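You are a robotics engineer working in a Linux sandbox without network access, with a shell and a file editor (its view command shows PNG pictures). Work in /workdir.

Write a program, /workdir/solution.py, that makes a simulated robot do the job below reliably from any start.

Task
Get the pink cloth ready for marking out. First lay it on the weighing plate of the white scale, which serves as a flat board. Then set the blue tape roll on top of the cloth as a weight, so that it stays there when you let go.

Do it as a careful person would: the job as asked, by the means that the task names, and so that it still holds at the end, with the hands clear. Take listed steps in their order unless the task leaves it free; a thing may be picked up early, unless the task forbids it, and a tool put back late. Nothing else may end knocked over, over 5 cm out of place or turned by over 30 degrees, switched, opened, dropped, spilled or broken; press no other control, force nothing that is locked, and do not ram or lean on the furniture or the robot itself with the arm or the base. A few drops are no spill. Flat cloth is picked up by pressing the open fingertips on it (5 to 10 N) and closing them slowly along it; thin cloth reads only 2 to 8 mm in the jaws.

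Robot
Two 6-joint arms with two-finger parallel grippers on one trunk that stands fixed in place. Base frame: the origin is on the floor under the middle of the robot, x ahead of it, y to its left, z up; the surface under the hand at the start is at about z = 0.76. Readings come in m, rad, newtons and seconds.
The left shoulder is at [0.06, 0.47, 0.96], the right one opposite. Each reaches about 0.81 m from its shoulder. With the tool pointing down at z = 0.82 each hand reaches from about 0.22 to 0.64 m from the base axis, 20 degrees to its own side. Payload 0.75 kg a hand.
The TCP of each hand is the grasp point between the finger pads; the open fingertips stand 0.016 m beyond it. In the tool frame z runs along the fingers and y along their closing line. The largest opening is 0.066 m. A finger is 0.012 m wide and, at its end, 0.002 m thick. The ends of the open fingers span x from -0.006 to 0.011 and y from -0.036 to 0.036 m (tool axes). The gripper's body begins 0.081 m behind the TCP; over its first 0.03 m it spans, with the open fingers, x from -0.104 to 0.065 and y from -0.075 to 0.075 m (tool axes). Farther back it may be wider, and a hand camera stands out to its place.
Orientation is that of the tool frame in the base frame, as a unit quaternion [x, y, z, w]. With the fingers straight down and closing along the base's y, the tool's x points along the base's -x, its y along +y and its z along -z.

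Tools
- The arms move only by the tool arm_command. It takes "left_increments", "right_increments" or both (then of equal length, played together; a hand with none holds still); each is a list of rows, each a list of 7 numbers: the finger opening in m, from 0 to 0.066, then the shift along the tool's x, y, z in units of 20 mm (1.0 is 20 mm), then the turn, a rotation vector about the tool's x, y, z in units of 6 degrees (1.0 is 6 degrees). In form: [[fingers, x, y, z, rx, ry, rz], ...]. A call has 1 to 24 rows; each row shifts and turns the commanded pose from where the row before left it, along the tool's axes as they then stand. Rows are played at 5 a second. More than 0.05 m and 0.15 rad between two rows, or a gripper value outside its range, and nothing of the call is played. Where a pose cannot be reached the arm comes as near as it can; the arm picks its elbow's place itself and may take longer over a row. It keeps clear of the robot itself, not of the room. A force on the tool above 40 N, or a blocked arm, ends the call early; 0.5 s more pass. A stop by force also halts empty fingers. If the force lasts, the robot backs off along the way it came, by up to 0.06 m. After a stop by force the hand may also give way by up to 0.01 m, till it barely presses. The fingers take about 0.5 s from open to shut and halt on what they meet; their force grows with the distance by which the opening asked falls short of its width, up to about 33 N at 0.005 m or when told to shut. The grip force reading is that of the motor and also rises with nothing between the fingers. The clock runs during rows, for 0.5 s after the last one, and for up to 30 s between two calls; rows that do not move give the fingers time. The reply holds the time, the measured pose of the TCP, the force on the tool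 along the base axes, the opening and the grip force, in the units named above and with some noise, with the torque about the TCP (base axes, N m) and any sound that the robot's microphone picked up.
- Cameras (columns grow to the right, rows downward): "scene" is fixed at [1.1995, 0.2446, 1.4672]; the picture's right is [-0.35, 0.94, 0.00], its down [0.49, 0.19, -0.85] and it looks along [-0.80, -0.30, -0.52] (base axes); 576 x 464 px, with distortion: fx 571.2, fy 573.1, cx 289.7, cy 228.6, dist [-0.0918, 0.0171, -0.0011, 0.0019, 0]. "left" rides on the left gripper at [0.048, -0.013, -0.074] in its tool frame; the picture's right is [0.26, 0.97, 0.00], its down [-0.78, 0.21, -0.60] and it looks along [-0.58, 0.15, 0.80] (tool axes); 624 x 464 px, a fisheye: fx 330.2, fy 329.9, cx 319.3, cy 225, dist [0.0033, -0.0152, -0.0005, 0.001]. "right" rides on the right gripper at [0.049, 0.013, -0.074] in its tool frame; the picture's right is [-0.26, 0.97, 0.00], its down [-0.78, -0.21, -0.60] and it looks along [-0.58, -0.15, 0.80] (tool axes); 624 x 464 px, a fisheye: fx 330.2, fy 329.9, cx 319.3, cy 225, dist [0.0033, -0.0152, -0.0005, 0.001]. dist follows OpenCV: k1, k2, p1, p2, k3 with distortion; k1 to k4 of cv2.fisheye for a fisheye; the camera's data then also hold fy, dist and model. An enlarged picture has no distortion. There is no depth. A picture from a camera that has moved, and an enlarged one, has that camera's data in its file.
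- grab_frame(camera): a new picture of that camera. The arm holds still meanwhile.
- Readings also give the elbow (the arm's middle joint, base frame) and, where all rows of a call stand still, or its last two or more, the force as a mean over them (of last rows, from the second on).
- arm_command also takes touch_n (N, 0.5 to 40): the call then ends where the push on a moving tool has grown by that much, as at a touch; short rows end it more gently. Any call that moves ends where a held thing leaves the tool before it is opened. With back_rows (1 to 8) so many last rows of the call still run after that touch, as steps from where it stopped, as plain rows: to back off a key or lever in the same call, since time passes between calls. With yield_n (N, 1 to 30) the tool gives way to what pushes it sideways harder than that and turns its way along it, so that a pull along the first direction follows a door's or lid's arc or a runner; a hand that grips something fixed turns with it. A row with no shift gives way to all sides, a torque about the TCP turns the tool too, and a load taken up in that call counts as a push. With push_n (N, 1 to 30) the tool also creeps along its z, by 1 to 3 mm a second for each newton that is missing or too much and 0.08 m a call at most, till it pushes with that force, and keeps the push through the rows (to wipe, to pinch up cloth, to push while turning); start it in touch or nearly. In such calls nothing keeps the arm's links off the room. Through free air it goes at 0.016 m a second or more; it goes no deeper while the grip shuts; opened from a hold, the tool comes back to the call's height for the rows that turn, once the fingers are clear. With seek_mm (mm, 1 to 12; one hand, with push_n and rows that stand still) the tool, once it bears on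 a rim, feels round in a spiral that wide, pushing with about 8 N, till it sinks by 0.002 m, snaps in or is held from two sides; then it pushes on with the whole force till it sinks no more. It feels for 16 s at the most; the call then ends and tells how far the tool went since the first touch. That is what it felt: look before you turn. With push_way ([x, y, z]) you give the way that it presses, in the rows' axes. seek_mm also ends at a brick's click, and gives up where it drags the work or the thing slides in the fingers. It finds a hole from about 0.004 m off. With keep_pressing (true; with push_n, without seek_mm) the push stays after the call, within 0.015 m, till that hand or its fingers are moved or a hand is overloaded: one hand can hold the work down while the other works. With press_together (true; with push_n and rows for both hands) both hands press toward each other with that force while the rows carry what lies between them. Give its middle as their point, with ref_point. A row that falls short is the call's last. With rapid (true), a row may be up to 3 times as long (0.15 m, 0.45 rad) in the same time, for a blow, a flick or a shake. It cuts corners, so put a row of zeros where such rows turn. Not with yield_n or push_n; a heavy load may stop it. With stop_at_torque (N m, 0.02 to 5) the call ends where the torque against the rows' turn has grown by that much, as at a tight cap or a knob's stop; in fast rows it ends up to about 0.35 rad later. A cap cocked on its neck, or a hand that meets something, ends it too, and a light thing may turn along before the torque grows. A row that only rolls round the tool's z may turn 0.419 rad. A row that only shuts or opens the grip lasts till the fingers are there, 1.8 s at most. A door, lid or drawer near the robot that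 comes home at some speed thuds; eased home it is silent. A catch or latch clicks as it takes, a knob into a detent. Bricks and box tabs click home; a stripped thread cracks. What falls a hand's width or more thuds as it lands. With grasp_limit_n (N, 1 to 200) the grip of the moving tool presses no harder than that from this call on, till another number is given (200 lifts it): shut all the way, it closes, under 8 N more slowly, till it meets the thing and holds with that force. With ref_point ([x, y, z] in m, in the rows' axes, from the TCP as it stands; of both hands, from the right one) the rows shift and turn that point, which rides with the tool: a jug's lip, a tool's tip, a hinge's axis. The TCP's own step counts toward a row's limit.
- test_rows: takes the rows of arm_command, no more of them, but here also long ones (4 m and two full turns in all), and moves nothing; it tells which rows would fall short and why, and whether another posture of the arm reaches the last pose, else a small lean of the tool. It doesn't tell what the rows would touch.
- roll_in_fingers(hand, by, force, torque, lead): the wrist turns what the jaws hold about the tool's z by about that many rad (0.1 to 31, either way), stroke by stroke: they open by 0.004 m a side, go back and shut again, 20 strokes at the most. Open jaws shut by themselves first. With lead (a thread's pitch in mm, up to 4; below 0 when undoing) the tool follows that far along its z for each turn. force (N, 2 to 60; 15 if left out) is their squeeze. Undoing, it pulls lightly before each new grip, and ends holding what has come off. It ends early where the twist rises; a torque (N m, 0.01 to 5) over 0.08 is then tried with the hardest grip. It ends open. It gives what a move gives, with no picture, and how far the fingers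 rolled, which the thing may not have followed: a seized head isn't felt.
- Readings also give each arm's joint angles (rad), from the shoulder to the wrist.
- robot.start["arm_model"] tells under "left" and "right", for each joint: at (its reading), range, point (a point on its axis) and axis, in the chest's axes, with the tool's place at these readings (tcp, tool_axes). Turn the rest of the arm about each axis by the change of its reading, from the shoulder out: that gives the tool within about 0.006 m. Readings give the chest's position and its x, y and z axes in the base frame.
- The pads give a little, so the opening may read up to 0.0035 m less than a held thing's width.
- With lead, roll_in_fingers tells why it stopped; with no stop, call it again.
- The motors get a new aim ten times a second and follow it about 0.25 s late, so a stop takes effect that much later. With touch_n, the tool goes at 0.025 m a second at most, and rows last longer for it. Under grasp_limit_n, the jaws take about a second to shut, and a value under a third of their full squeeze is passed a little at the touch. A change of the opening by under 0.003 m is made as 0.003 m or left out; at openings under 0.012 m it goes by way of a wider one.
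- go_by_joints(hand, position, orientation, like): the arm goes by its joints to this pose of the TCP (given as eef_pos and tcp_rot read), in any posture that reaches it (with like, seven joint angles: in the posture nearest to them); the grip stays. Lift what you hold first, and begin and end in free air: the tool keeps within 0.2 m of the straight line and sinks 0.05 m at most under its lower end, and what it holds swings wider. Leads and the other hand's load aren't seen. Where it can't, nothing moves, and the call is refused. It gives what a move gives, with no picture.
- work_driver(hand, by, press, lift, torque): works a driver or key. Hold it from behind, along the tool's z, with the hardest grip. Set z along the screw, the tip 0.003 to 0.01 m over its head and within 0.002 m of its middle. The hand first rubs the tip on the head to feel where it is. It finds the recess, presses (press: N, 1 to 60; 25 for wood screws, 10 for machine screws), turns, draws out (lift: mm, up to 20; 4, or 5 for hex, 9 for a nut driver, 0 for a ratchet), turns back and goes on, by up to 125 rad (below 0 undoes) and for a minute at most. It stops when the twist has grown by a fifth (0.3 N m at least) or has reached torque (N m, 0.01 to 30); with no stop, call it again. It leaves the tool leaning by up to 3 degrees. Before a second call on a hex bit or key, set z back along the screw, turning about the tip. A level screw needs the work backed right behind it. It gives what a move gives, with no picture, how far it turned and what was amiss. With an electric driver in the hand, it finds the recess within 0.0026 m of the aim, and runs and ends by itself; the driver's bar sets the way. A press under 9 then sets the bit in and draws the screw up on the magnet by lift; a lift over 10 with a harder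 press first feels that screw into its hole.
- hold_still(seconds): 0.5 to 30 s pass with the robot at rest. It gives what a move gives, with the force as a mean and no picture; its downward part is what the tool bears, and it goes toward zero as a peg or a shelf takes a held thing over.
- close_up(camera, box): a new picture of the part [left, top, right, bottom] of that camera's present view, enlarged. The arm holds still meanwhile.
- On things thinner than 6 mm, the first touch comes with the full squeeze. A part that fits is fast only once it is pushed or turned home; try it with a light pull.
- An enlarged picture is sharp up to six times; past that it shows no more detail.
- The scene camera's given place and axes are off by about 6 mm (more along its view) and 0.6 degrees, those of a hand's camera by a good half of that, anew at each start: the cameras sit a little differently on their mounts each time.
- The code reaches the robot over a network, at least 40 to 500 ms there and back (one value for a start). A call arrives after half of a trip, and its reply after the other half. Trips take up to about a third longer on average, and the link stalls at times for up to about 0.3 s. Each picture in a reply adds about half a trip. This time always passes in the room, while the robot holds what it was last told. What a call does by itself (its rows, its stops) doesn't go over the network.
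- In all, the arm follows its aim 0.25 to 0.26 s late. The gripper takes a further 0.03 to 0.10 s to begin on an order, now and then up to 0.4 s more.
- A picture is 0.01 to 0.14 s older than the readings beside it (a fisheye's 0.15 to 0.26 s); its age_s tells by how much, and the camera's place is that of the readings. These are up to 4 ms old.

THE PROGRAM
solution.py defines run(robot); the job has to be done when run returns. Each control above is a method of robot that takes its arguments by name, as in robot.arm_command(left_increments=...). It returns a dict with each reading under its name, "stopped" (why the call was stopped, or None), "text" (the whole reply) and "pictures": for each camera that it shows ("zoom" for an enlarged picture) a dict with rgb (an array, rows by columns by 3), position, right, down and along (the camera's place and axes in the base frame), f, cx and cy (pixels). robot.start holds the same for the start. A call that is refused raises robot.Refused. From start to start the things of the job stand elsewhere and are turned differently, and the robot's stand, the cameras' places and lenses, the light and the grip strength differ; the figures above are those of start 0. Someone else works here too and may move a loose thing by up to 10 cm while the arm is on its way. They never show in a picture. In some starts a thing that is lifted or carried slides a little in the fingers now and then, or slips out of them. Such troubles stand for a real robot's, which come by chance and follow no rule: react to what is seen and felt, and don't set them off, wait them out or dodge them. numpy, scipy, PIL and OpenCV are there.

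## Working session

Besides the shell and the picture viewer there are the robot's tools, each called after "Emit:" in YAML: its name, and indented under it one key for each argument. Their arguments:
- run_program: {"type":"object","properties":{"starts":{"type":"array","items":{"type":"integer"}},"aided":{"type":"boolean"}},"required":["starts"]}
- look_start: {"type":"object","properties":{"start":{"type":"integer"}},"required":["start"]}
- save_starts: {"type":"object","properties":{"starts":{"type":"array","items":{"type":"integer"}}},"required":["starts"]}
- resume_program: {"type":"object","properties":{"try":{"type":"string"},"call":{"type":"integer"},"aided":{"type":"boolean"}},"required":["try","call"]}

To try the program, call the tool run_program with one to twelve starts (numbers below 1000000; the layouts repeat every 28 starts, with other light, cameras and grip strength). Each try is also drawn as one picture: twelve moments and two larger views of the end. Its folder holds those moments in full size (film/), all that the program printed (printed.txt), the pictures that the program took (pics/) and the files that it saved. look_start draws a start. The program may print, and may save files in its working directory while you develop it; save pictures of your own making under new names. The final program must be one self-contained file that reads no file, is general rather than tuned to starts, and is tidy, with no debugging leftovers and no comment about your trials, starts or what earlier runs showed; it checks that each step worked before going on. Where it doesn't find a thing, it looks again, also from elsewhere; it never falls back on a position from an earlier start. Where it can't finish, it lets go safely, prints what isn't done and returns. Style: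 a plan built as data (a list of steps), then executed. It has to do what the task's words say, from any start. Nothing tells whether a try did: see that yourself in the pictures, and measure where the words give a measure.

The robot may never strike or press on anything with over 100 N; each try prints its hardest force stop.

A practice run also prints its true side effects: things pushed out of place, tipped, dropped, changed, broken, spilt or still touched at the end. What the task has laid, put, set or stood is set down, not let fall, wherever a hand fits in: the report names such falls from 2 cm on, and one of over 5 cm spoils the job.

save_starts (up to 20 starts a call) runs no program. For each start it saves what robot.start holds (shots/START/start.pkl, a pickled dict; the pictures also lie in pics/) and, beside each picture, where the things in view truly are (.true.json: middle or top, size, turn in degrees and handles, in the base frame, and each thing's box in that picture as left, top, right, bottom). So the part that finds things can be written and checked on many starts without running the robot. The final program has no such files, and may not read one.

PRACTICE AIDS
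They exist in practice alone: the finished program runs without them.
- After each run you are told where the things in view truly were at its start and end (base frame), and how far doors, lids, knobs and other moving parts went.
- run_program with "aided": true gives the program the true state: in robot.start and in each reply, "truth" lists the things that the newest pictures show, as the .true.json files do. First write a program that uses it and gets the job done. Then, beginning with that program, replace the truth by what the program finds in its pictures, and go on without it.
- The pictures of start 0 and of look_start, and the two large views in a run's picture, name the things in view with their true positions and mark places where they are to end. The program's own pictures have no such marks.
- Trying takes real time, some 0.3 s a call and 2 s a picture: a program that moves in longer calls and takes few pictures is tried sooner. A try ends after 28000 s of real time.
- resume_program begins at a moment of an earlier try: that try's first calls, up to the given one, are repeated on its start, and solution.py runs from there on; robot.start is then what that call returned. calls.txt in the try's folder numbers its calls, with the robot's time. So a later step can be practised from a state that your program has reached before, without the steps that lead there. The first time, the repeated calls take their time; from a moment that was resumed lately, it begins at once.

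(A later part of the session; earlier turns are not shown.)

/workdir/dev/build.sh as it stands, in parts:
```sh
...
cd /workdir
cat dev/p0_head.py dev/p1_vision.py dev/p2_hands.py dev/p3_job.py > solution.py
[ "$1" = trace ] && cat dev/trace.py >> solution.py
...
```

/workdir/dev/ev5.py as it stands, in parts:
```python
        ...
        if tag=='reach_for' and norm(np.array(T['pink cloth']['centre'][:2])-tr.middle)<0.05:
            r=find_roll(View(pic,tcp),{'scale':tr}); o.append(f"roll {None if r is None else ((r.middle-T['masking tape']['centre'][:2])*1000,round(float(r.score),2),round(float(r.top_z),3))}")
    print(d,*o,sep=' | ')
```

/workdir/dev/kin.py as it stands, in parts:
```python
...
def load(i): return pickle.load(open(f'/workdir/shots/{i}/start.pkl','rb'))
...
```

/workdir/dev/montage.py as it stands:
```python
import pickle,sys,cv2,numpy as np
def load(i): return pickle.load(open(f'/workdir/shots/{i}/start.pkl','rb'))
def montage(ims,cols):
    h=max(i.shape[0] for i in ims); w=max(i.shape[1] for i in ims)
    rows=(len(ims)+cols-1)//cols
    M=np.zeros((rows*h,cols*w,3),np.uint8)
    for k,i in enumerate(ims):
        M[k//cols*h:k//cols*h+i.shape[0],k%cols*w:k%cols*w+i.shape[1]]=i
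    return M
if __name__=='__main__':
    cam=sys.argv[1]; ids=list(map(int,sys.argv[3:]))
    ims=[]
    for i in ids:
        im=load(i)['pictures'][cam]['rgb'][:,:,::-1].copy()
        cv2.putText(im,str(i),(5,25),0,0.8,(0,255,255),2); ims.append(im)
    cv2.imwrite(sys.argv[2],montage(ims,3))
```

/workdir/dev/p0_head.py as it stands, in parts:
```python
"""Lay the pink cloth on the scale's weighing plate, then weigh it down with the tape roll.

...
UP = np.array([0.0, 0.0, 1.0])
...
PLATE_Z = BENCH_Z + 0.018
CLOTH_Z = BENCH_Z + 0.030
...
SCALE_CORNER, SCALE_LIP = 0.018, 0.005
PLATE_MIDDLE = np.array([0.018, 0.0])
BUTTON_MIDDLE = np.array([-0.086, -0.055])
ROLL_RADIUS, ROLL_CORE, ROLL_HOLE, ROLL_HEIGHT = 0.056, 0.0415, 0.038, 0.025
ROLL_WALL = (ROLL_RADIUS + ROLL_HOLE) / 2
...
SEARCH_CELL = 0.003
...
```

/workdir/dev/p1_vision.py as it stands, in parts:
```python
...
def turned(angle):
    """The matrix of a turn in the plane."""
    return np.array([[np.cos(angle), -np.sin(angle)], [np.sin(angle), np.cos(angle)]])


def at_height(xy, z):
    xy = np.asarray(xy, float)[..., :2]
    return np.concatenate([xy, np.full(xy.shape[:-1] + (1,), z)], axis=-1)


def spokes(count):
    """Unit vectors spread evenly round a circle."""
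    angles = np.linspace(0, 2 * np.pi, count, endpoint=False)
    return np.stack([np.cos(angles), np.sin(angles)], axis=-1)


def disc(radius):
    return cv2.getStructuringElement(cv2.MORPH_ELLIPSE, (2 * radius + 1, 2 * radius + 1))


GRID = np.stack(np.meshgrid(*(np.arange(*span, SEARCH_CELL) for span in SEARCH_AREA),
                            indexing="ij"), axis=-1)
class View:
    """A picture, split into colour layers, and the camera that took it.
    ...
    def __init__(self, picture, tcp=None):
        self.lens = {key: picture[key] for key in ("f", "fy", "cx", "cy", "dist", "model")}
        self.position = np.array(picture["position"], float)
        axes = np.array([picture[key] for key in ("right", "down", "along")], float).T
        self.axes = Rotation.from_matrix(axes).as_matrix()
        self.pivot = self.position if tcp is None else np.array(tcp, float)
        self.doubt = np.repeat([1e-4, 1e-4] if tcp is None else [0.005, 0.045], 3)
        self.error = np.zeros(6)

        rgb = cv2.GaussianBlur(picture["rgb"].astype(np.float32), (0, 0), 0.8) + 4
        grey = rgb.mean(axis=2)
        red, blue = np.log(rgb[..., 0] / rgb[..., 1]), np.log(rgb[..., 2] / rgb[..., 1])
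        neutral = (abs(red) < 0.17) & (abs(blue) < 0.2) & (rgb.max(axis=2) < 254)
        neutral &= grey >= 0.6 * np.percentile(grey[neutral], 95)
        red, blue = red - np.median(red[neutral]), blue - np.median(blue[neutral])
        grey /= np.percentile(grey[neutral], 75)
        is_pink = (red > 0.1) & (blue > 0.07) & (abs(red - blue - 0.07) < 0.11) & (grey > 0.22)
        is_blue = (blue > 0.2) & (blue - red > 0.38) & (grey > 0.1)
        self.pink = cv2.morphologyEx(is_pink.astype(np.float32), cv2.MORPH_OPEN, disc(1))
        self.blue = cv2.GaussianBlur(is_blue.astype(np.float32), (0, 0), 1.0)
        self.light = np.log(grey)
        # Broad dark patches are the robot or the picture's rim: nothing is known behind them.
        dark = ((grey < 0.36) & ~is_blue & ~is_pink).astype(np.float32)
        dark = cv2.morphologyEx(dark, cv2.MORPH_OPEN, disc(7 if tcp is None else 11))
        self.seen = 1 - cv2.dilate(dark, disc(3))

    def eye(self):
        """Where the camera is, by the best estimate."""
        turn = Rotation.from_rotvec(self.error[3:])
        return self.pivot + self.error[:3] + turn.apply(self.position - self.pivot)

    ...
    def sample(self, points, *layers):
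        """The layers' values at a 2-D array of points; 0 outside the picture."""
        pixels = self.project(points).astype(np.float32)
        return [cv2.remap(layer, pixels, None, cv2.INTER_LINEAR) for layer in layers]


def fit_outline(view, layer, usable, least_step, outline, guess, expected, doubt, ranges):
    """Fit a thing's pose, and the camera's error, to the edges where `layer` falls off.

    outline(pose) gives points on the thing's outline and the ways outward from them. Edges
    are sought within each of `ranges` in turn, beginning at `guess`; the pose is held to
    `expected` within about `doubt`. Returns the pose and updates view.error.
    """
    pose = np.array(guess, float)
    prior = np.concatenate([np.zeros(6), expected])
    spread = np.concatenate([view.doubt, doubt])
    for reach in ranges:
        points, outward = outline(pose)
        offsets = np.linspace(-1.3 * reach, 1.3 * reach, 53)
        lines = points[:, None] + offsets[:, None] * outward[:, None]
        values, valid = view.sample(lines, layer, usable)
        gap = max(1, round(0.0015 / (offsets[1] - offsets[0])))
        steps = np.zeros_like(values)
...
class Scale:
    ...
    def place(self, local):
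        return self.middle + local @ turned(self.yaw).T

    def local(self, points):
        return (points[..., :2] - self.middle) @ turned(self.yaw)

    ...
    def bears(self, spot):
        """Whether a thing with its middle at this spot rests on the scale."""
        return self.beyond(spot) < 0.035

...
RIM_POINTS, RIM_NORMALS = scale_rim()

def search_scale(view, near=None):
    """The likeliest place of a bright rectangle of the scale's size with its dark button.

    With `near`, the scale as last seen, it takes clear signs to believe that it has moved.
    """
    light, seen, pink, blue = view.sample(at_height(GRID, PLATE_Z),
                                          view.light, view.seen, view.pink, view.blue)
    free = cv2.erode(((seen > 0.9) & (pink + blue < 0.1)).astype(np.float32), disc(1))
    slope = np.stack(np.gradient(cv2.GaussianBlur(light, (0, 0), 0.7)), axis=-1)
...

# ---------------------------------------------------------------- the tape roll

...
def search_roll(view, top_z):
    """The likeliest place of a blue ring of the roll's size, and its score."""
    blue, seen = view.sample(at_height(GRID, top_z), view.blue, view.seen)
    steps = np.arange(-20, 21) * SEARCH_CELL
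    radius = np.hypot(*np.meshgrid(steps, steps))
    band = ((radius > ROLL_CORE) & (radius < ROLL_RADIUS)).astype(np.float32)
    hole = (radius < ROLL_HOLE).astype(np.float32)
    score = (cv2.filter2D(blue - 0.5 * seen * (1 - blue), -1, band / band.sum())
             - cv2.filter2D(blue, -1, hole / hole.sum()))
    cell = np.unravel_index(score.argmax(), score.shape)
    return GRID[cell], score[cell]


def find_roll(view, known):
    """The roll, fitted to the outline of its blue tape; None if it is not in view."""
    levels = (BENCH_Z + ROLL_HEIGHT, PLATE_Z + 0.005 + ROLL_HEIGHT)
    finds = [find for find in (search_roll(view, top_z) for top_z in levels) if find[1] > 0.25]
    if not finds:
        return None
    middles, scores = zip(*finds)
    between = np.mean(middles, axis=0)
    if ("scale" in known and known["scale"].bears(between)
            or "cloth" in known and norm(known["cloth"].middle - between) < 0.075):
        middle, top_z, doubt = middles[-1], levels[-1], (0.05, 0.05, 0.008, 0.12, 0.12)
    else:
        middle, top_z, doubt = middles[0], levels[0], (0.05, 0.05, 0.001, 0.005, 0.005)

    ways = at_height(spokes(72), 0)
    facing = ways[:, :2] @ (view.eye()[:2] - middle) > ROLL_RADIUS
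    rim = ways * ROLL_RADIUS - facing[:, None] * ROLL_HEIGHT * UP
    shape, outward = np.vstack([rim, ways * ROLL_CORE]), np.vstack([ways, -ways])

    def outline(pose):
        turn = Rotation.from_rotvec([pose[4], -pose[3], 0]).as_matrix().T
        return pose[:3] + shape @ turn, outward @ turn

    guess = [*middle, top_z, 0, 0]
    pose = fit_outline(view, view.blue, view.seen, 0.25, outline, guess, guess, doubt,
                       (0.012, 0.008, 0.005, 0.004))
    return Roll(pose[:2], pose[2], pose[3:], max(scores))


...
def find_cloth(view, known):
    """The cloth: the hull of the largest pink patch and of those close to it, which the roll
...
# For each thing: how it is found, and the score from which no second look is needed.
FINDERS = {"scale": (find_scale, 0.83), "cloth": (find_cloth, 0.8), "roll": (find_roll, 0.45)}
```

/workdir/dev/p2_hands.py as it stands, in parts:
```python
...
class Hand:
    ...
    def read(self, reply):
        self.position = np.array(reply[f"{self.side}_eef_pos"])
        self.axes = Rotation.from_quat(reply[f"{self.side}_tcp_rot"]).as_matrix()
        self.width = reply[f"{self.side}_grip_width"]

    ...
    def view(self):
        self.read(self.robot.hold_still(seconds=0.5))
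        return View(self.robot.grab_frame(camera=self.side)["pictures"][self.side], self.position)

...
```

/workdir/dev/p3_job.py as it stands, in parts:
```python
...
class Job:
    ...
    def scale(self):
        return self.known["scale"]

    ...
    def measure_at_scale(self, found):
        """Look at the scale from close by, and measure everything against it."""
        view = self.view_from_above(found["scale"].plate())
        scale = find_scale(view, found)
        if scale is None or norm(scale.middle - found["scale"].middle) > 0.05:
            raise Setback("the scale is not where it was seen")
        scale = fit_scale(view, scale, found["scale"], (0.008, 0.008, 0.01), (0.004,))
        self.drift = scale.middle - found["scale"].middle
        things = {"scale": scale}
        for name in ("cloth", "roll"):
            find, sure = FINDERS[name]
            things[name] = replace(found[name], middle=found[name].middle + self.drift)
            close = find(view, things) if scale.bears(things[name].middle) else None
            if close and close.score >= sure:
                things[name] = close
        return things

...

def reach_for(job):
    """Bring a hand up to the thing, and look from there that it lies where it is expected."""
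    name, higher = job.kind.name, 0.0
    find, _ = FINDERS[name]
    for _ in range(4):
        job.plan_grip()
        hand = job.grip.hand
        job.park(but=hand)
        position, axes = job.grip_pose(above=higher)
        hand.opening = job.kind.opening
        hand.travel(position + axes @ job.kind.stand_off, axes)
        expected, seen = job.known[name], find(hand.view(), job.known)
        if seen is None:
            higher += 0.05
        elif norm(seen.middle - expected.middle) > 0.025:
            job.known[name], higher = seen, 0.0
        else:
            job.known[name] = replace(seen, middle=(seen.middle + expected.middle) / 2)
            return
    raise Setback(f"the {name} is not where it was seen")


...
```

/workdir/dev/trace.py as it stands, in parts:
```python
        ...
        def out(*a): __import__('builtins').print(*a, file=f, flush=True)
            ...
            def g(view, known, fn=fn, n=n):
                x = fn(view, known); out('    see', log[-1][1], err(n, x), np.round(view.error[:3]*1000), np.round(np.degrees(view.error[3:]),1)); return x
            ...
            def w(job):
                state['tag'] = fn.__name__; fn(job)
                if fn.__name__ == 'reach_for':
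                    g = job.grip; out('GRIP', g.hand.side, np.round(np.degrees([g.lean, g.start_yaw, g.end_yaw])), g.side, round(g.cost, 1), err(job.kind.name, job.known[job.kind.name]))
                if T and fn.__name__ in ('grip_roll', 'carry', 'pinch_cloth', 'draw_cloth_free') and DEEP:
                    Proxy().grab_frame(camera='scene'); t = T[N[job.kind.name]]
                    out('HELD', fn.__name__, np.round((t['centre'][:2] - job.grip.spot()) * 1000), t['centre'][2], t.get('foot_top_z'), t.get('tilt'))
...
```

View /workdir/viz/a.png

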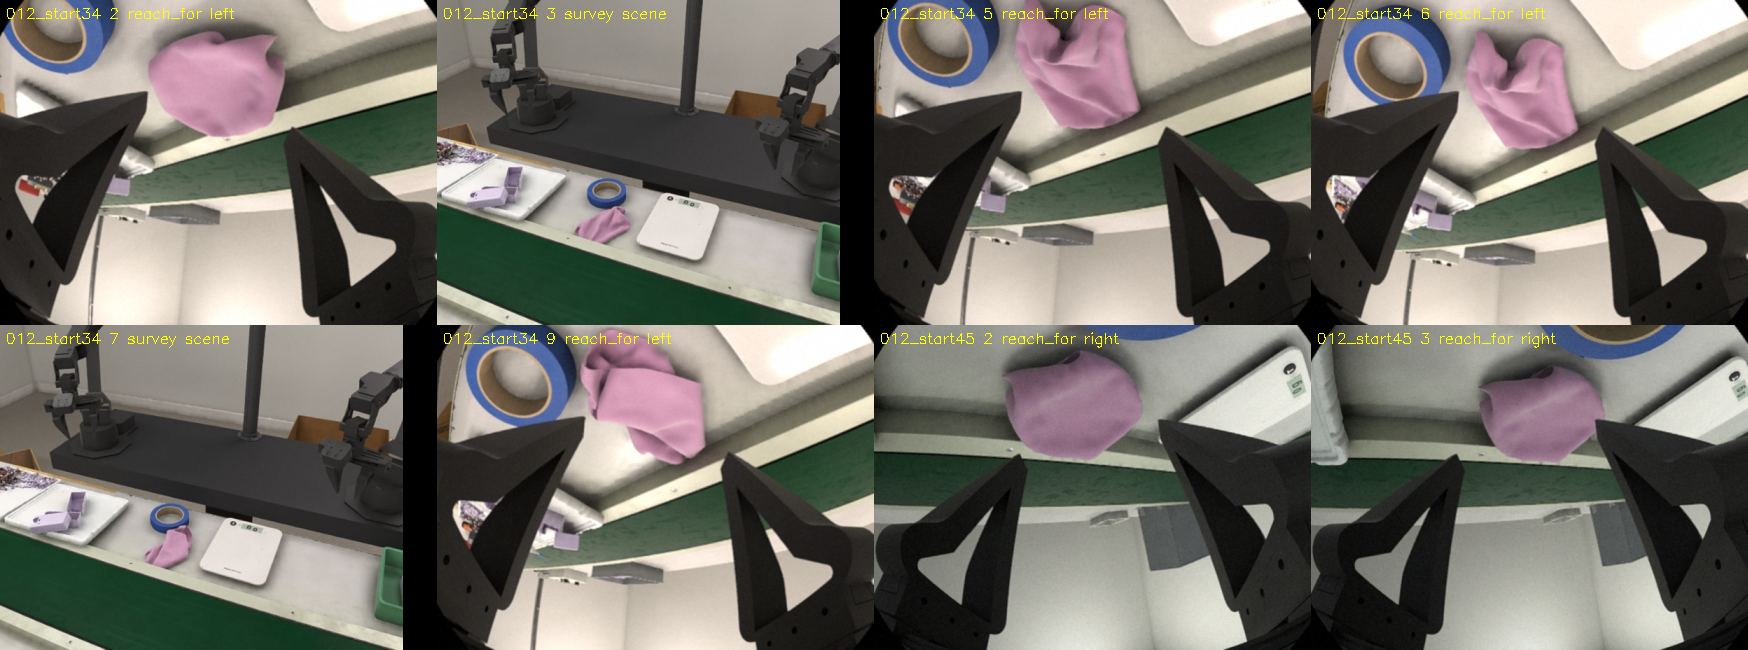

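```bash
cd /workdir && cat > dev/ev6.py <<'EOF'
import re,glob,numpy as np
np.set_printoptions(precision=0,suppress=True,linewidth=200)
num=lambda s:np.array([float(x) for x in s.split()])
R={'cloth':[],'roll':[]}
for d in sorted(glob.glob('/workdir/runs/01[12]*')):
    if d.endswith('42') or d.endswith('011_start23'): continue
    L=open(d+'/trace.txt').read().split('\n'); sv={}; sc={}; armed=False; o=[]
    for l in L:
        m=re.match(r'\s+see scene (\w+) \[(.*?)\]',l)
        if m: sc[m.group(1)]=num(m.group(2))
        if l.startswith('SURVEY'):
            sv={n:num(v) for n,v in re.findall(r'(scale|cloth|roll) \[(.*?)\]',l)}; armed=True
        m=re.match(r'\s+see (left|right) (cloth|roll) \[(.*?)\]',l)
        if m and armed:
            n=m.group(2); armed=False
            if n not in [x[0] for x in o] and n in sc:
                o.append((n,m.group(1)[0],sc[n],sv[n],num(m.group(3)))); R[n].append(o[-1][2:])
    print(d[-11:],*[f'{n} {h} scene{a} surv{b} close{c} |' for n,h,a,b,c in o])
for n,v in R.items():
    v=np.array(v); print(n,'rms scene/survey/close',np.sqrt((v**2).sum(-1).mean(0)).round(1).tolist(),'max',np.sqrt((v**2).sum(-1)).max(0).round(1).tolist())
EOF
python3 dev/ev6.py
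```

```text
/011_start0 cloth r scene[-9.  2.] surv[-6.  6.] close[  2. -12.] | roll l scene[-6. -4.] surv[-4. -0.] close[-1.  8.] |
011_start13 cloth r scene[ 4. -2.] surv[2. 2.] close[-3. -5.] | roll l scene[12. -5.] surv[10. -0.] close[6. 7.] |
011_start16 cloth r scene[-7. -1.] surv[-10.   1.] close[2. 1.] | roll r scene[-8.  0.] surv[-11.   3.] close[-3.  3.] |
/011_start2 cloth l scene[8. 1.] surv[5. 3.] close[ 9. -2.] | roll l scene[10. -4.] surv[ 6. -2.] close[2. 2.] |
/011_start4 cloth r scene[-7. -1.] surv[ 1. -7.] close[-2. -6.] | roll r scene[-0.  2.] surv[ 8. -4.] close[-3. -2.] |
/011_start5 cloth l scene[2. 1.] surv[-2.  4.] close[-3. 10.] | roll l scene[7. 1.] surv[4. 3.] close[2. 4.] |
/011_start9 cloth l scene[  0. -13.] surv[-1. -9.] close[10. -4.] | roll r scene[  0. -11.] surv[-1. -6.] close[-0.  0.] |
012_start23 cloth r scene[-8. -2.] surv[ 1. -7.] close[ -8. -18.] | roll l scene[-12.   3.] surv[-4. -2.] close[4. 2.] |
012_start29 cloth r scene[ 6. -3.] surv[8. 1.] close[ 6. -4.] | roll r scene[ 6. -4.] surv[ 8. -0.] close[ 2. -5.] |
012_start31 cloth l scene[-4. -3.] surv[5. 0.] close[-5.  6.] | roll l scene[-2. -5.] surv[ 6. -2.] close[ 1. -6.] |
012_start34 cloth l scene[-5.  6.] surv[5. 9.] close[-6. 24.] | roll l scene[-12.  -4.] surv[-27.  -2.] close[4. 8.] |
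012_start35 cloth l scene[2. 1.] surv[ 1. -1.] close[-5.  7.] | roll l scene[-0.  3.] surv[-1.  2.] close[-1.  3.] |
012_start36 cloth r scene[-13.   9.] surv[-2.  4.] close[ 5. 10.] | roll r scene[-15.   5.] surv[-5. -0.] close[-1.  3.] |
012_start38 cloth l scene[ 9. 18.] surv[ 3. 14.] close[-3.  4.] | roll l scene[10.  9.] surv[ 6. 11.] close[ 1. -3.] |
012_start39 cloth r scene[-13.  -4.] surv[-14.   0.] close[-8.  2.] | roll r scene[-4. -3.] surv[-6.  2.] close[-4. -1.] |
012_start43 cloth l scene[12.  4.] surv[7. 6.] close[-4. 12.] | roll l scene[12. -2.] surv[16. -4.] close[0. 3.] |
012_start45 cloth r scene[-2. 11.] surv[-3. 11.] close[ -6. -24.] | roll l scene[-4.  0.] surv[-6. -0.] close[-7.  4.] |
012_start46 cloth r scene[-4.  7.] surv[-0.  2.] close[-2. -4.] | roll l scene[-6. 12.] surv[-2.  8.] close[3. 4.] |
cloth rms scene/survey/close [10.2, 8.4, 12.2] max [20.6, 14.7, 24.9]
roll rms scene/survey/close [9.9, 10.2, 5.4] max [15.7, 27.0, 9.7]
```

```bash
cd /workdir && python3 - <<'EOF'
p='dev/p0_head.py'; s=open(p).read()
s=s.replace("BUTTON_MIDDLE = np.array([-0.086, -0.055])\n","BUTTON_MIDDLE, BUTTON_RADIUS = np.array([-0.086, -0.055]), 0.009\nDISPLAY_MIDDLE, DISPLAY_HALF = np.array([-0.086, 0.0]), np.array([0.012, 0.030])\n")
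open(p,'w').write(s)
p='dev/p1_vision.py'; s=open(p).read()
s=s.replace("""        self.light = np.log(grey)
""","""        self.light = np.log(grey)
        self.green = -(red + blue) / 2
""")
old=s[s.index('def search_scale(view'):s.index('# ---------------------------------------------------------------- the tape roll')]
new='''def lattice(middle, half, step):
    """Points that cover a rectangle evenly."""
    counts = np.round(2 * np.asarray(half) / step).astype(int)
    lines = [((np.arange(count) + 0.5) / count * 2 - 1) for count in counts]
    return middle + half * np.array(list(product(*lines)))


def scale_signs(view):
    """Maps of the bench that show dark spots, green tints, clutter and sloping brightness."""
    light, green, seen, pink, blue = view.sample(at_height(GRID, PLATE_Z), view.light, view.green,
                                                 view.seen, view.pink, view.blue)
    free = cv2.erode(((seen > 0.9) & (pink + blue < 0.1)).astype(np.float32), disc(1))
    slope = np.stack(np.gradient(cv2.GaussianBlur(light, (0, 0), 0.7)), axis=-1) * free[..., None]
    steepness = norm(slope, axis=-1)
    depth = cv2.morphologyEx(cv2.GaussianBlur(light, (0, 0), 1.0), cv2.MORPH_BLACKHAT, disc(5))
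    spots = np.tanh(cv2.filter2D(depth, -1, disc(3) / disc(3).sum()) / 0.4) * cv2.erode(free, disc(2))
    tint = cv2.GaussianBlur(green, (0, 0), 1.5)
    tint = np.clip(cv2.morphologyEx(tint, cv2.MORPH_TOPHAT, disc(7)) / 0.025, 0, 1) * free
    clutter = np.clip(steepness / 0.05 - 0.5, 0, 1) * cv2.erode(free, disc(3))
    clutter = cv2.GaussianBlur(clutter, (0, 0), 3)
    return spots, tint, clutter, slope / np.hypot(steepness, 0.03)[..., None]


def search_scale(view, near=None):
    """The likeliest place of the scale: a plain, bright rectangle with a dark button and a
    greenish display. With `near`, the scale as last seen, it takes clear signs to leave it."""
    spots, tint, clutter, slope = scale_signs(view)
    yaws, favour = np.radians(range(-180, 180, 4)), 0
    if near:
        yaws = near.yaw + np.radians(range(-24, 25, 2))
        favour = np.interp(norm(GRID - near.middle, axis=-1), (0.025, 0.04, 0.13, 0.15),
                           (0, -0.15, -0.15, -2))

    def mean_at(layer, offsets, pad=50):
        padded = np.pad(layer, pad)
        return sum(padded[i:i + GRID.shape[0], j:j + GRID.shape[1]]
                   for i, j in np.round(offsets / SEARCH_CELL).astype(int) + pad) / len(offsets)

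    finds = []
    for yaw in yaws:
        turn = turned(yaw).T
        score = (0.5 * mean_at(spots, BUTTON_MIDDLE[None] @ turn)
                 + 0.25 * mean_at(tint, lattice(DISPLAY_MIDDLE, DISPLAY_HALF, 0.012) @ turn)
                 - 2.0 * mean_at(clutter, lattice(0.01, (0.06, 0.06), 0.024) @ turn))
        for normal in spokes(4).round():
            falling = np.clip(-slope @ (normal @ turn).astype(np.float32), 0, 1) ** 2
            falling = cv2.GaussianBlur(cv2.dilate(falling, disc(1)), (0, 0), 1.0)
            score += 0.25 * mean_at(falling, RIM_POINTS[RIM_NORMALS @ normal > 0.5][::2] @ turn)
        merit = score + favour
        cell = np.unravel_index(merit.argmax(), merit.shape)
        finds.append((merit[cell], Scale(GRID[cell], yaw, score[cell])))
    return max(finds, key=lambda find: find[0])[1]


def fit_scale(view, guess, expected, doubt):
    """Fit the button and the long sides first, as the short ones are easily mistaken for the
    edge of a shadow or of the display; then the whole rim."""
    facing = np.sum((guess.local(view.eye()) - RIM_POINTS) * RIM_NORMALS, axis=1) > 0
    shape = np.vstack([at_height(RIM_POINTS, 0) - facing[:, None] * SCALE_LIP * UP,
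                       at_height(BUTTON_MIDDLE + BUTTON_RADIUS * spokes(32), 0)])
    outward = at_height(np.vstack([RIM_NORMALS, -spokes(32)]), 0)
    on_short_side = np.concatenate([abs(RIM_NORMALS[:, 0]) > 0.5, np.zeros(32, bool)])
    usable = view.seen * (cv2.dilate(view.pink + view.blue, disc(3)) < 0.1)

    def outline(pose):
        turn = Rotation.from_rotvec(pose[2] * UP).as_matrix().T
        return at_height(pose, PLATE_Z) + shape[part] @ turn, outward[part] @ turn

    pose = [*guess.middle, guess.yaw]
    for part, ranges in ((~on_short_side, (0.008, 0.005)), (slice(None), (0.005, 0.003))):
        pose = fit_outline(view, view.light, usable, 0.035, outline, pose,
                           [*expected.middle, expected.yaw], doubt, ranges)
    return Scale(pose[:2], pose[2], guess.score)


def find_scale(view, known):
    """The scale, sought round its last place if it has one; None if it is not in view."""
    guess = search_scale(view, known.get("scale"))
    if guess.score < (0.5 if "scale" in known else 0.7):
        return None
    return fit_scale(view, guess, guess, (0.05, 0.05, 0.3))


'''
s=s.replace(old,new); open(p,'w').write(s)
EOF
cat > dev/ev7.py <<'EOF'
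# scale: score at the true place against the best decoy, on survey pictures
import sys,pickle,glob,time,numpy as np,cv2
from multiprocessing import Pool
exec(''.join(open(f'/workdir/dev/{p}.py').read() for p in ('p0_head','p1_vision')))
cv2.setNumThreads(1)
np.set_printoptions(precision=0,suppress=True,linewidth=200)
def one(d):
    log=pickle.load(open(d+'/log.pkl','rb')); out=[]
    idx=[i for i,l in enumerate(log) if l[0]=='survey']
    idx=sorted(set(idx[:(7 if d.endswith('42') else 2)]+idx[-2:]))
    for i in idx:
        tag,cam,pic,T,tcp=log[i]
        if 'kitchen scale' not in T: continue
        sc=T['kitchen scale']; tr=Scale(np.array(sc['centre'][:2]),np.radians(sc['yaw']+90),1)
        v=View(pic,tcp); g=search_scale(v,tr)
        hide=norm(GRID-tr.middle,axis=-1)<0.13
        s0=scale_signs
        globals()['scale_signs']=lambda v:tuple(a*(1-hide if a.ndim==2 else (1-hide)[...,None]).astype(np.float32)+(hide*1.0 if k==2 else 0) for k,a in enumerate(s0(v)))
        t=time.time(); dec=search_scale(v); t=time.time()-t
        globals()['scale_signs']=s0
        out.append(f"{i}{cam[0]} {g.score:.2f}/{dec.score:.2f}"+('' if norm(g.middle-tr.middle)<0.025 else f' OFF{(g.middle-tr.middle)*1000}'))
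    return d[-11:]+' '+' | '.join(out)+f' t={t:.1f}'
if __name__=='__main__':
    with Pool(2) as p:
        for r in p.map(one,sys.argv[1:]): print(r)
EOF
python3 dev/ev7.py runs/011_* runs/012_*
```

```text
/011_start0 0s 1.50/0.57 | 1l 1.45/0.67 | 8s 1.32/0.66 | 9l 1.37/0.64 t=1.5
011_start13 0s 1.56/0.76 | 1l 1.24/0.72 | 8s 1.51/0.73 | 9l 1.20/0.72 t=1.6
011_start16 0s 1.31/0.75 | 1l 1.36/0.74 | 13l 1.19/0.79 | 14l 1.30/0.76 t=1.5
/011_start2 0s 1.35/0.70 | 1l 1.05/0.71 | 8s 1.31/0.77 | 9l 1.05/0.62 t=1.4
011_start23 0s 1.58/0.77 | 1l 1.41/0.73 | 37s 1.48/0.71 | 38l 1.35/0.73 t=1.6
/011_start4 0s 1.49/0.61 | 1r 1.46/0.66 | 8s 1.35/0.62 | 9r 1.34/0.67 t=1.4
/011_start5 0s 1.38/0.68 | 1l 1.36/0.65 | 9s 1.30/0.68 | 10l 1.26/0.65 t=1.4
/011_start9 0s 1.45/0.71 | 1l 1.27/0.64 | 12s 1.29/0.68 | 13l 1.16/0.55 t=1.5
012_start23 0s 1.58/0.77 | 1l 1.43/0.72 | 8s 1.50/0.70 | 9l 1.34/0.71 t=1.4
012_start29 0s 1.62/0.71 | 1l 1.24/0.72 OFF[21. 15.] | 12s 1.59/0.74 | 13l 1.14/0.65 OFF[21. 15.] t=1.4
012_start31 0s 1.55/0.75 | 1l 1.21/0.68 | 21s 1.42/0.76 | 22l 1.02/0.66 t=1.6
012_start34 0s 1.49/0.57 | 1l 1.24/0.70 | 54s 1.38/0.65 | 55l 1.03/0.70 t=1.5
012_start35 0s 1.49/0.75 | 1l 1.43/0.67 | 8s 1.46/0.59 | 9l 1.28/0.67 t=1.4
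012_start36 0s 1.59/0.73 | 1l 1.35/0.61 | 12s 1.52/0.73 | 13l 1.28/0.61 t=1.5
012_start38 0s 1.24/0.64 | 1l 1.25/0.68 | 18l 0.77/0.65 | 19l 1.12/0.69 t=1.5
012_start39 0s 1.63/0.68 | 1l 1.42/0.65 OFF[-26.  -7.] | 11s 1.51/0.68 | 12l 1.38/0.67 OFF[-26.  -7.] t=1.4
012_start42 0s 0.45/0.78 | 1l 1.13/0.61 | 2r 1.14/0.68 | 3r 0.35/0.64 OFF[-25.  -6.] | 4l 1.09/0.68 | 5l 1.16/0.79 | 6r 0.47/0.69 OFF[116. -45.] | 46l 1.17/0.76 | 47r 0.47/0.66 OFF[110. -18.] t=1.4
012_start43 0s 1.62/0.75 | 1l 1.24/0.73 | 11s 1.54/0.69 | 12l 1.12/0.74 t=1.4
012_start45 0s 1.52/0.66 | 1l 1.44/0.72 | 20s 1.41/0.71 | 21l 1.31/0.70 t=1.4
012_start46 0s 1.49/0.71 | 1l 1.33/0.65 | 8s 1.41/0.68 | 9l 1.20/0.65 t=1.3
```

```bash
cd /workdir && python3 - <<'EOF'
p='dev/p1_vision.py'; s=open(p).read()
s=s.replace('''    yaws, favour = np.radians(range(-180, 180, 4)), 0
    if near:
        yaws = near.yaw + np.radians(range(-24, 25, 2))
        favour = np.interp(norm(GRID - near.middle, axis=-1), (0.025, 0.04, 0.13, 0.15),
                           (0, -0.15, -0.15, -2))
''','''    yaws, favour = np.radians(range(-180, 180, 4)), 0
    if near:
        yaws = near.yaw + np.radians(range(-24, 25, 2))
        favour = np.interp(norm(GRID - near.middle, axis=-1), (0.03, 0.045), (0.3, 0))
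''')
s=s.replace('''        score = (0.5 * mean_at(spots''','''        score = (favour + 0.5 * mean_at(spots''')
s=s.replace('''        merit = score + favour
        cell = np.unravel_index(merit.argmax(), merit.shape)
        finds.append((merit[cell], Scale(GRID[cell], yaw, score[cell])))
    return max(finds, key=lambda find: find[0])[1]
''','''        cell = np.unravel_index(score.argmax(), score.shape)
        finds.append(Scale(GRID[cell], yaw, score[cell]))
    return max(finds, key=lambda scale: scale.score)
''')
s=s.replace('''    greenish display. With `near`, the scale as last seen, it takes clear signs to leave it."""''','''    greenish display. Fewer of these signs will do at the place where it was last seen, `near`."""''')
s=s.replace('''    """The scale, sought round its last place if it has one; None if it is not in view."""
    guess = search_scale(view, known.get("scale"))
    if guess.score < (0.5 if "scale" in known else 0.7):
        return None
    return fit_scale(view, guess, guess, (0.05, 0.05, 0.3))
''','''    """The scale; None if it is not in view."""
    guess = search_scale(view, known.get("scale"))
    return fit_scale(view, guess, guess, (0.05, 0.05, 0.3)) if guess.score > 0.92 else None
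''')
old=s[s.index('    blue, seen = view.sample(at_height(GRID, top_z), view.blue, view.seen)'):s.index('    cell = np.unravel_index(score.argmax(), score.shape)\n    return GRID[cell], score[cell]')]
new='''    blue, seen = view.sample(at_height(GRID, top_z), view.blue, view.seen)
    widened = cv2.GaussianBlur(cv2.dilate(blue, disc(1)), (0, 0), 0.8)
    steps = np.arange(-20, 21) * SEARCH_CELL
    radius = np.hypot(*np.meshgrid(steps, steps))
    band = (abs(radius - (ROLL_CORE + ROLL_RADIUS) / 2) < 0.004).astype(np.float32)
    hole = (radius < 0.8 * ROLL_HOLE).astype(np.float32)
    score = (cv2.filter2D(widened - 0.5 * seen * (1 - widened), -1, band / band.sum())
             - cv2.filter2D(blue, -1, hole / hole.sum()))
'''
s=s.replace(old,new)
s=s.replace('if find[1] > 0.25]','if find[1] > 0.35]')
s=s.replace('''FINDERS = {"scale": (find_scale, 0.83), "cloth": (find_cloth, 0.8), "roll": (find_roll, 0.45)}''','''FINDERS = {"scale": (find_scale, 1.0), "cloth": (find_cloth, 0.8), "roll": (find_roll, 0.6)}''')
open(p,'w').write(s)
p='dev/p3_job.py'; s=open(p).read()
s=s.replace('(0.008, 0.008, 0.01), (0.004,))','(0.008, 0.008, 0.01))'); open(p,'w').write(s)
EOF
cat > dev/ev8.py <<'EOF'
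# close surveys: things measured against the scale, compared with the truth
import sys,pickle,glob,time,numpy as np,cv2
from multiprocessing import Pool
exec(''.join(open(f'/workdir/dev/{p}.py').read() for p in ('p0_head','p1_vision')))
cv2.setNumThreads(1)
np.set_printoptions(precision=0,suppress=True,linewidth=220)
def one(d):
    log=pickle.load(open(d+'/log.pkl','rb')); out=[]; data=[]
    if d.endswith('011_start23'): log=log[:7]
    for i,(tag,cam,pic,T,tcp) in enumerate(log):
        sc=T['kitchen scale']; tr=Scale(np.array(sc['centre'][:2]),np.radians(sc['yaw']+90),1)
        k=np.array(T['masking tape']['centre']); c=np.array(T['pink cloth']['centre'])
        if tag=='reach_for' and norm(k[:2]-tcp[:2])<0.09:
            r=find_roll(View(pic,tcp),{'scale':tr}); out.append('R-' if r is None else f'R{r.score:.2f}{(r.middle-k[:2])*1000}')
        if tag!='survey': continue
        if cam=='scene': ss=find_scale(View(pic),{'scale':tr}); continue
        if i+1<len(log) and log[i+1][0]=='survey' and log[i+1][1]!='scene': continue
        v=View(pic,tcp); s=find_scale(v,{'scale':ss})
        if s is None: out.append(f'{i} none'); continue
        s1=s; s=fit_scale(v,s,ss,(0.008,0.008,0.01)); off=s.middle-tr.middle
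        o=f'{i}:s{off*1000}'; ring=tr.bears(k[:2])
        if tr.bears(c[:2]) and not ring:
            o+=f' c{(find_cloth(v,{}).middle-off-c[:2])*1000}'
        pink,blue,seen=v.sample(at_height(s.place(lattice(0,(0.15,0.15),0.003).reshape(100,100,2)),CLOTH_Z),v.pink,v.blue,v.seen)
        if tr.bears(c[:2]): data.append((d[-11:],i,bool(ring),pink,blue,seen,tr.local(c),tr.local(k)))
        if ring:
            r=find_roll(v,{'scale':s}); o+=f' r{(r.middle-off-k[:2])*1000}'
        out.append(o)
    return d[-7:]+' '+' '.join(out).replace('.]',']').replace('. ',' ').replace('  ',' ').replace('[ ','['),data
if __name__=='__main__':
    D=[]
    with Pool(2) as p:
        for r,data in p.map(one,[a for a in sys.argv[1:] if not a.endswith('012_start42')]): print(r); D+=data
    pickle.dump(D,open('/workdir/dev/clothdata.pkl','wb'))
EOF
python3 dev/ev8.py runs/011_* runs/012_*
```

```text
_start0 1:s[-4 0] R- 5:s[-3 -0] c[-0 2] R0.91[-0 8] 9:s[-3 -0] r[-5 3]
start13 1:s[5 -2] 5:s[5 -2] c[0 2] R0.68[6 7] 9:s[5 -3] r[-7 5]
start16 1:s[-4 5] 5:s[-4 5] c[1 2] R0.90[-3 3] 14:s[-3 5] r[-10  1]
_start2 1:s[7 -1] 5:s[6 -2] c[-1 2] R0.81[2 2] 9:s[7 -2] r[-6 -1]
start23 1:s[-2 1] 5:s[-2 0] c[3 4] R0.73[4 2]
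_start4 1:s[0 1] R- 5:s[0 2] c[2 5] R0.73[-3 -2] 9:s[0 1] r[2 -5]
_start5 1:s[1 -3] 5:s[1 -3] c[6 0] R0.97[2 4] R0.87[8 2] 10:s[1 -3] r[-2 11]
_start9 1:s[0 -3] 5:s[-0 -3] c[1 3] R0.95[-0 0] 9:s[0 -4] r[2 3] R0.81[2 0] 13:s[-0 -3] r[2 2]
start23 1:s[-2 1] 5:s[-2 1] c[1 -2] R0.82[4 1] 9:s[-2 0] r[2 -1]
start29 1:s[8 -2] 5:s[8 -2] c[2 -1] R0.83[2 -5] 9:s[8 -2] r[11 10] R0.73[5 8] 13:s[8 -2] r[10 8]
start31 1:s[3 -5] 5:s[2 -5] c[2 -1] R0.64[1 -5] 8:s[3 -6] c[2 -1] R0.66[3 -8] 12:s[3 -7] r[9 8] R0.75[0 -0] 16:s[3 -5] r[10 8] R0.75[1 1] 20:s[3 -5] r[9 9] 22:s[3 -5] r[9 9]
start34 1:s[-5 1] 4:s[-7 0] 8:s[-6 1] 12:s[-6 1] c[-1 -1] R0.90[4 8] R0.83[4 9] 22:s[-10 -1] r[-8 4] 29:s[-5 0] r[-16  2] R0.88[-8 5] 38:s[-5 0] r[-17  2] R0.88[-8 6] 47:s[-5 1] r[-16  3] R0.88[-8 5] 51:s[-6 1] r[-15  1] R0.88[-7 4] 55:s[-7 0] r[-13 -0]
start35 1:s[0 0] 5:s[1 1] c[7 -1] R0.82[-1 3] 9:s[0 0] r[-3 0]
start36 1:s[-2 -1] 5:s[-1 -1] c[2 -2] 9:s[-2 -1] c[0 -0] R0.87[-1 3] 13:s[-2 0] r[8 3]
start38 1:s[4 0] 10:s[3 -1] c[6 -5] R0.83[1 -3] 19:s[4 -1] r[-4 -4]
start39 1:s[-4 1] 5:s[-4 0] c[1 5] R0.73[-4 -1] 8:s[-4 1] c[1 5] R0.74[-3 -2] 12:s[-3 1] r[-15 -1]
start43 1:s[4 -2] 5:s[5 -2] c[5 2] R0.63[0 3] 8:s[5 -2] c[5 2] R0.68[3 3] 12:s[5 -3] r[-7 3]
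start45 1:s[-4 -1] R- R0.35[7 -11] 6:s[-4 -1] c[11 -2] 10:s[-4 -0] c[10 -0] R0.82[-7 5] 13:s[-4 -0] c[10 -0] R0.89[3 4] 17:s[-3 0] r[-4 5] R0.82[-6 5] 21:s[-4 -0] r[-2 0]
start46 1:s[2 6] 5:s[1 6] c[10 -3] R0.91[3 4] 9:s[2 6] r[3 -2]
```

```bash
cd /workdir && python3 - <<'EOF'
p='dev/p1_vision.py'; s=open(p).read()
s=s.replace("""        self.doubt = np.repeat([1e-4, 1e-4] if tcp is None else [0.005, 0.045], 3)
        self.error = np.zeros(6)
""","""        self.error = self.likely_error = np.zeros(6)
        self.doubt = np.repeat([0.005, 0.045], 3)
        if tcp is None:
            self.settle()
""")
s=s.replace('''    def eye(self):''','''    def settle(self):
        """Take the camera's pose as known from now on."""
        self.likely_error, self.doubt = self.error, np.full(6, 1e-4)

    def eye(self):''')
s=s.replace("prior = np.concatenate([np.zeros(6), expected])","prior = np.concatenate([view.likely_error, expected])")
open(p,'w').write(s)
p='dev/p3_job.py'; s=open(p).read()
s=s.replace("(0.008, 0.008, 0.01))\n","(0.008, 0.008, 0.01))\n        view.settle()\n"); open(p,'w').write(s)
p='dev/ev8.py'; s=open(p).read()
s=s.replace("off=s.middle-tr.middle","off=s.middle-tr.middle; v.settle()"); open(p,'w').write(s)
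EOF
python3 dev/ev8.py runs/011_* runs/012_* | grep -o "r\[[^]]*\]" | tr '\n' ' '; cat > dev/ev9.py <<'EOF'
import pickle,numpy as np,cv2,sys
sys.path.insert(0,'/workdir/dev')
from montage import montage
np.set_printoptions(precision=1,suppress=True,linewidth=220)
D=pickle.load(open('/workdir/dev/clothdata.pkl','rb'))
g=np.stack(np.meshgrid(*[(np.arange(100)+.5)*0.003-0.15]*2,indexing='ij'),-1)
R={}; ims=[]
for d,i,ring,pink,blue,seen,c,k in D:
    m=(pink>0.5).astype(np.uint8)
    hull=cv2.fillConvexPoly(m.copy(),cv2.convexHull(cv2.findNonZero(m)),1)
    cl=m|(hull&(np.linalg.norm(g-k,axis=-1)<0.07)&ring)
    cen=lambda w:(g*w[...,None]).sum((0,1))/w.sum()
    dt=cv2.distanceTransform(cl.astype(np.uint8),cv2.DIST_L2,5); dh=cv2.distanceTransform(hull,cv2.DIST_L2,5)
    E={'hull':cen(hull),'area':cen(cl*1.0),'dt':cen(dt),'dt2':cen(dt**2),'dh':cen(dh),'dh2':cen(dh**2)}
    for n,e in E.items(): R.setdefault((ring,n),[]).append((e-c)*1000)
    im=np.dstack([blue*255,seen*60,pink*255]).astype(np.uint8); im=cv2.resize(im,None,fx=1.8,fy=1.8)
    P=lambda q:(int((q[1]+.15)/.003*1.8),int((q[0]+.15)/.003*1.8))
    cv2.rectangle(im,P((-.11,-.085)),P((.11,.085)),(200,200,200)); cv2.rectangle(im,P((-.052,-.073)),P((.088,.073)),(120,120,120)); cv2.circle(im,P(c),2,(0,255,0),-1); cv2.circle(im,P(E['dh']),2,(255,255,255),-1)
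    cv2.putText(im,f'{d[-2:]}:{i}',(2,12),0,0.4,(0,255,255)); ims.append(im)
for k,v in sorted(R.items()):
    v=np.array(v); n=np.linalg.norm(v,axis=1); print(k,len(v),'mean',v.mean(0),'rms %.1f max %.1f'%(np.sqrt((n**2).mean()),n.max()))
cv2.imwrite('/workdir/viz/a.png',montage(ims,10))
EOF
echo; python3 dev/ev9.py
```

```text
r[-1 1] r[0 1] r[1 0] r[-0 1] r[1 0] r[0 1] r[1 1] r[-0 0] r[-1 0] r[0 0] r[-0 -1] r[-0 -0] r[-0 1] r[0 0] r[0 0] r[2 2] r[-1 0] r[-1 1] r[-1 1] r[-0 0] r[0 -1] r[1 0] r[0 -0] r[0 -0] r[0 1] r[-0 2] r[-0 1] r[0 -1] r[0 -2] 
(False, 'area') 25 mean [2.5 0.5] rms 5.0 max 10.5
(False, 'dh') 25 mean [2.9 0.6] rms 5.3 max 10.2
(False, 'dh2') 25 mean [2.5 0.6] rms 5.2 max 10.1
(False, 'dt') 25 mean [1.6 0.2] rms 5.3 max 10.7
(False, 'dt2') 25 mean [1. 0.] rms 6.0 max 11.6
(False, 'hull') 25 mean [3.4 0.6] rms 5.6 max 10.8
(True, 'area') 29 mean [1.3 1.2] rms 8.3 max 17.4
(True, 'dh') 29 mean [0.7 1.8] rms 8.6 max 18.0
(True, 'dh2') 29 mean [0.  2.3] rms 8.5 max 18.0
(True, 'dt') 29 mean [0.3 1.7] rms 7.8 max 17.4
(True, 'dt2') 29 mean [-0.4  2.1] rms 7.8 max 17.3
(True, 'hull') 29 mean [1.5 1.4] rms 9.0 max 18.0
```

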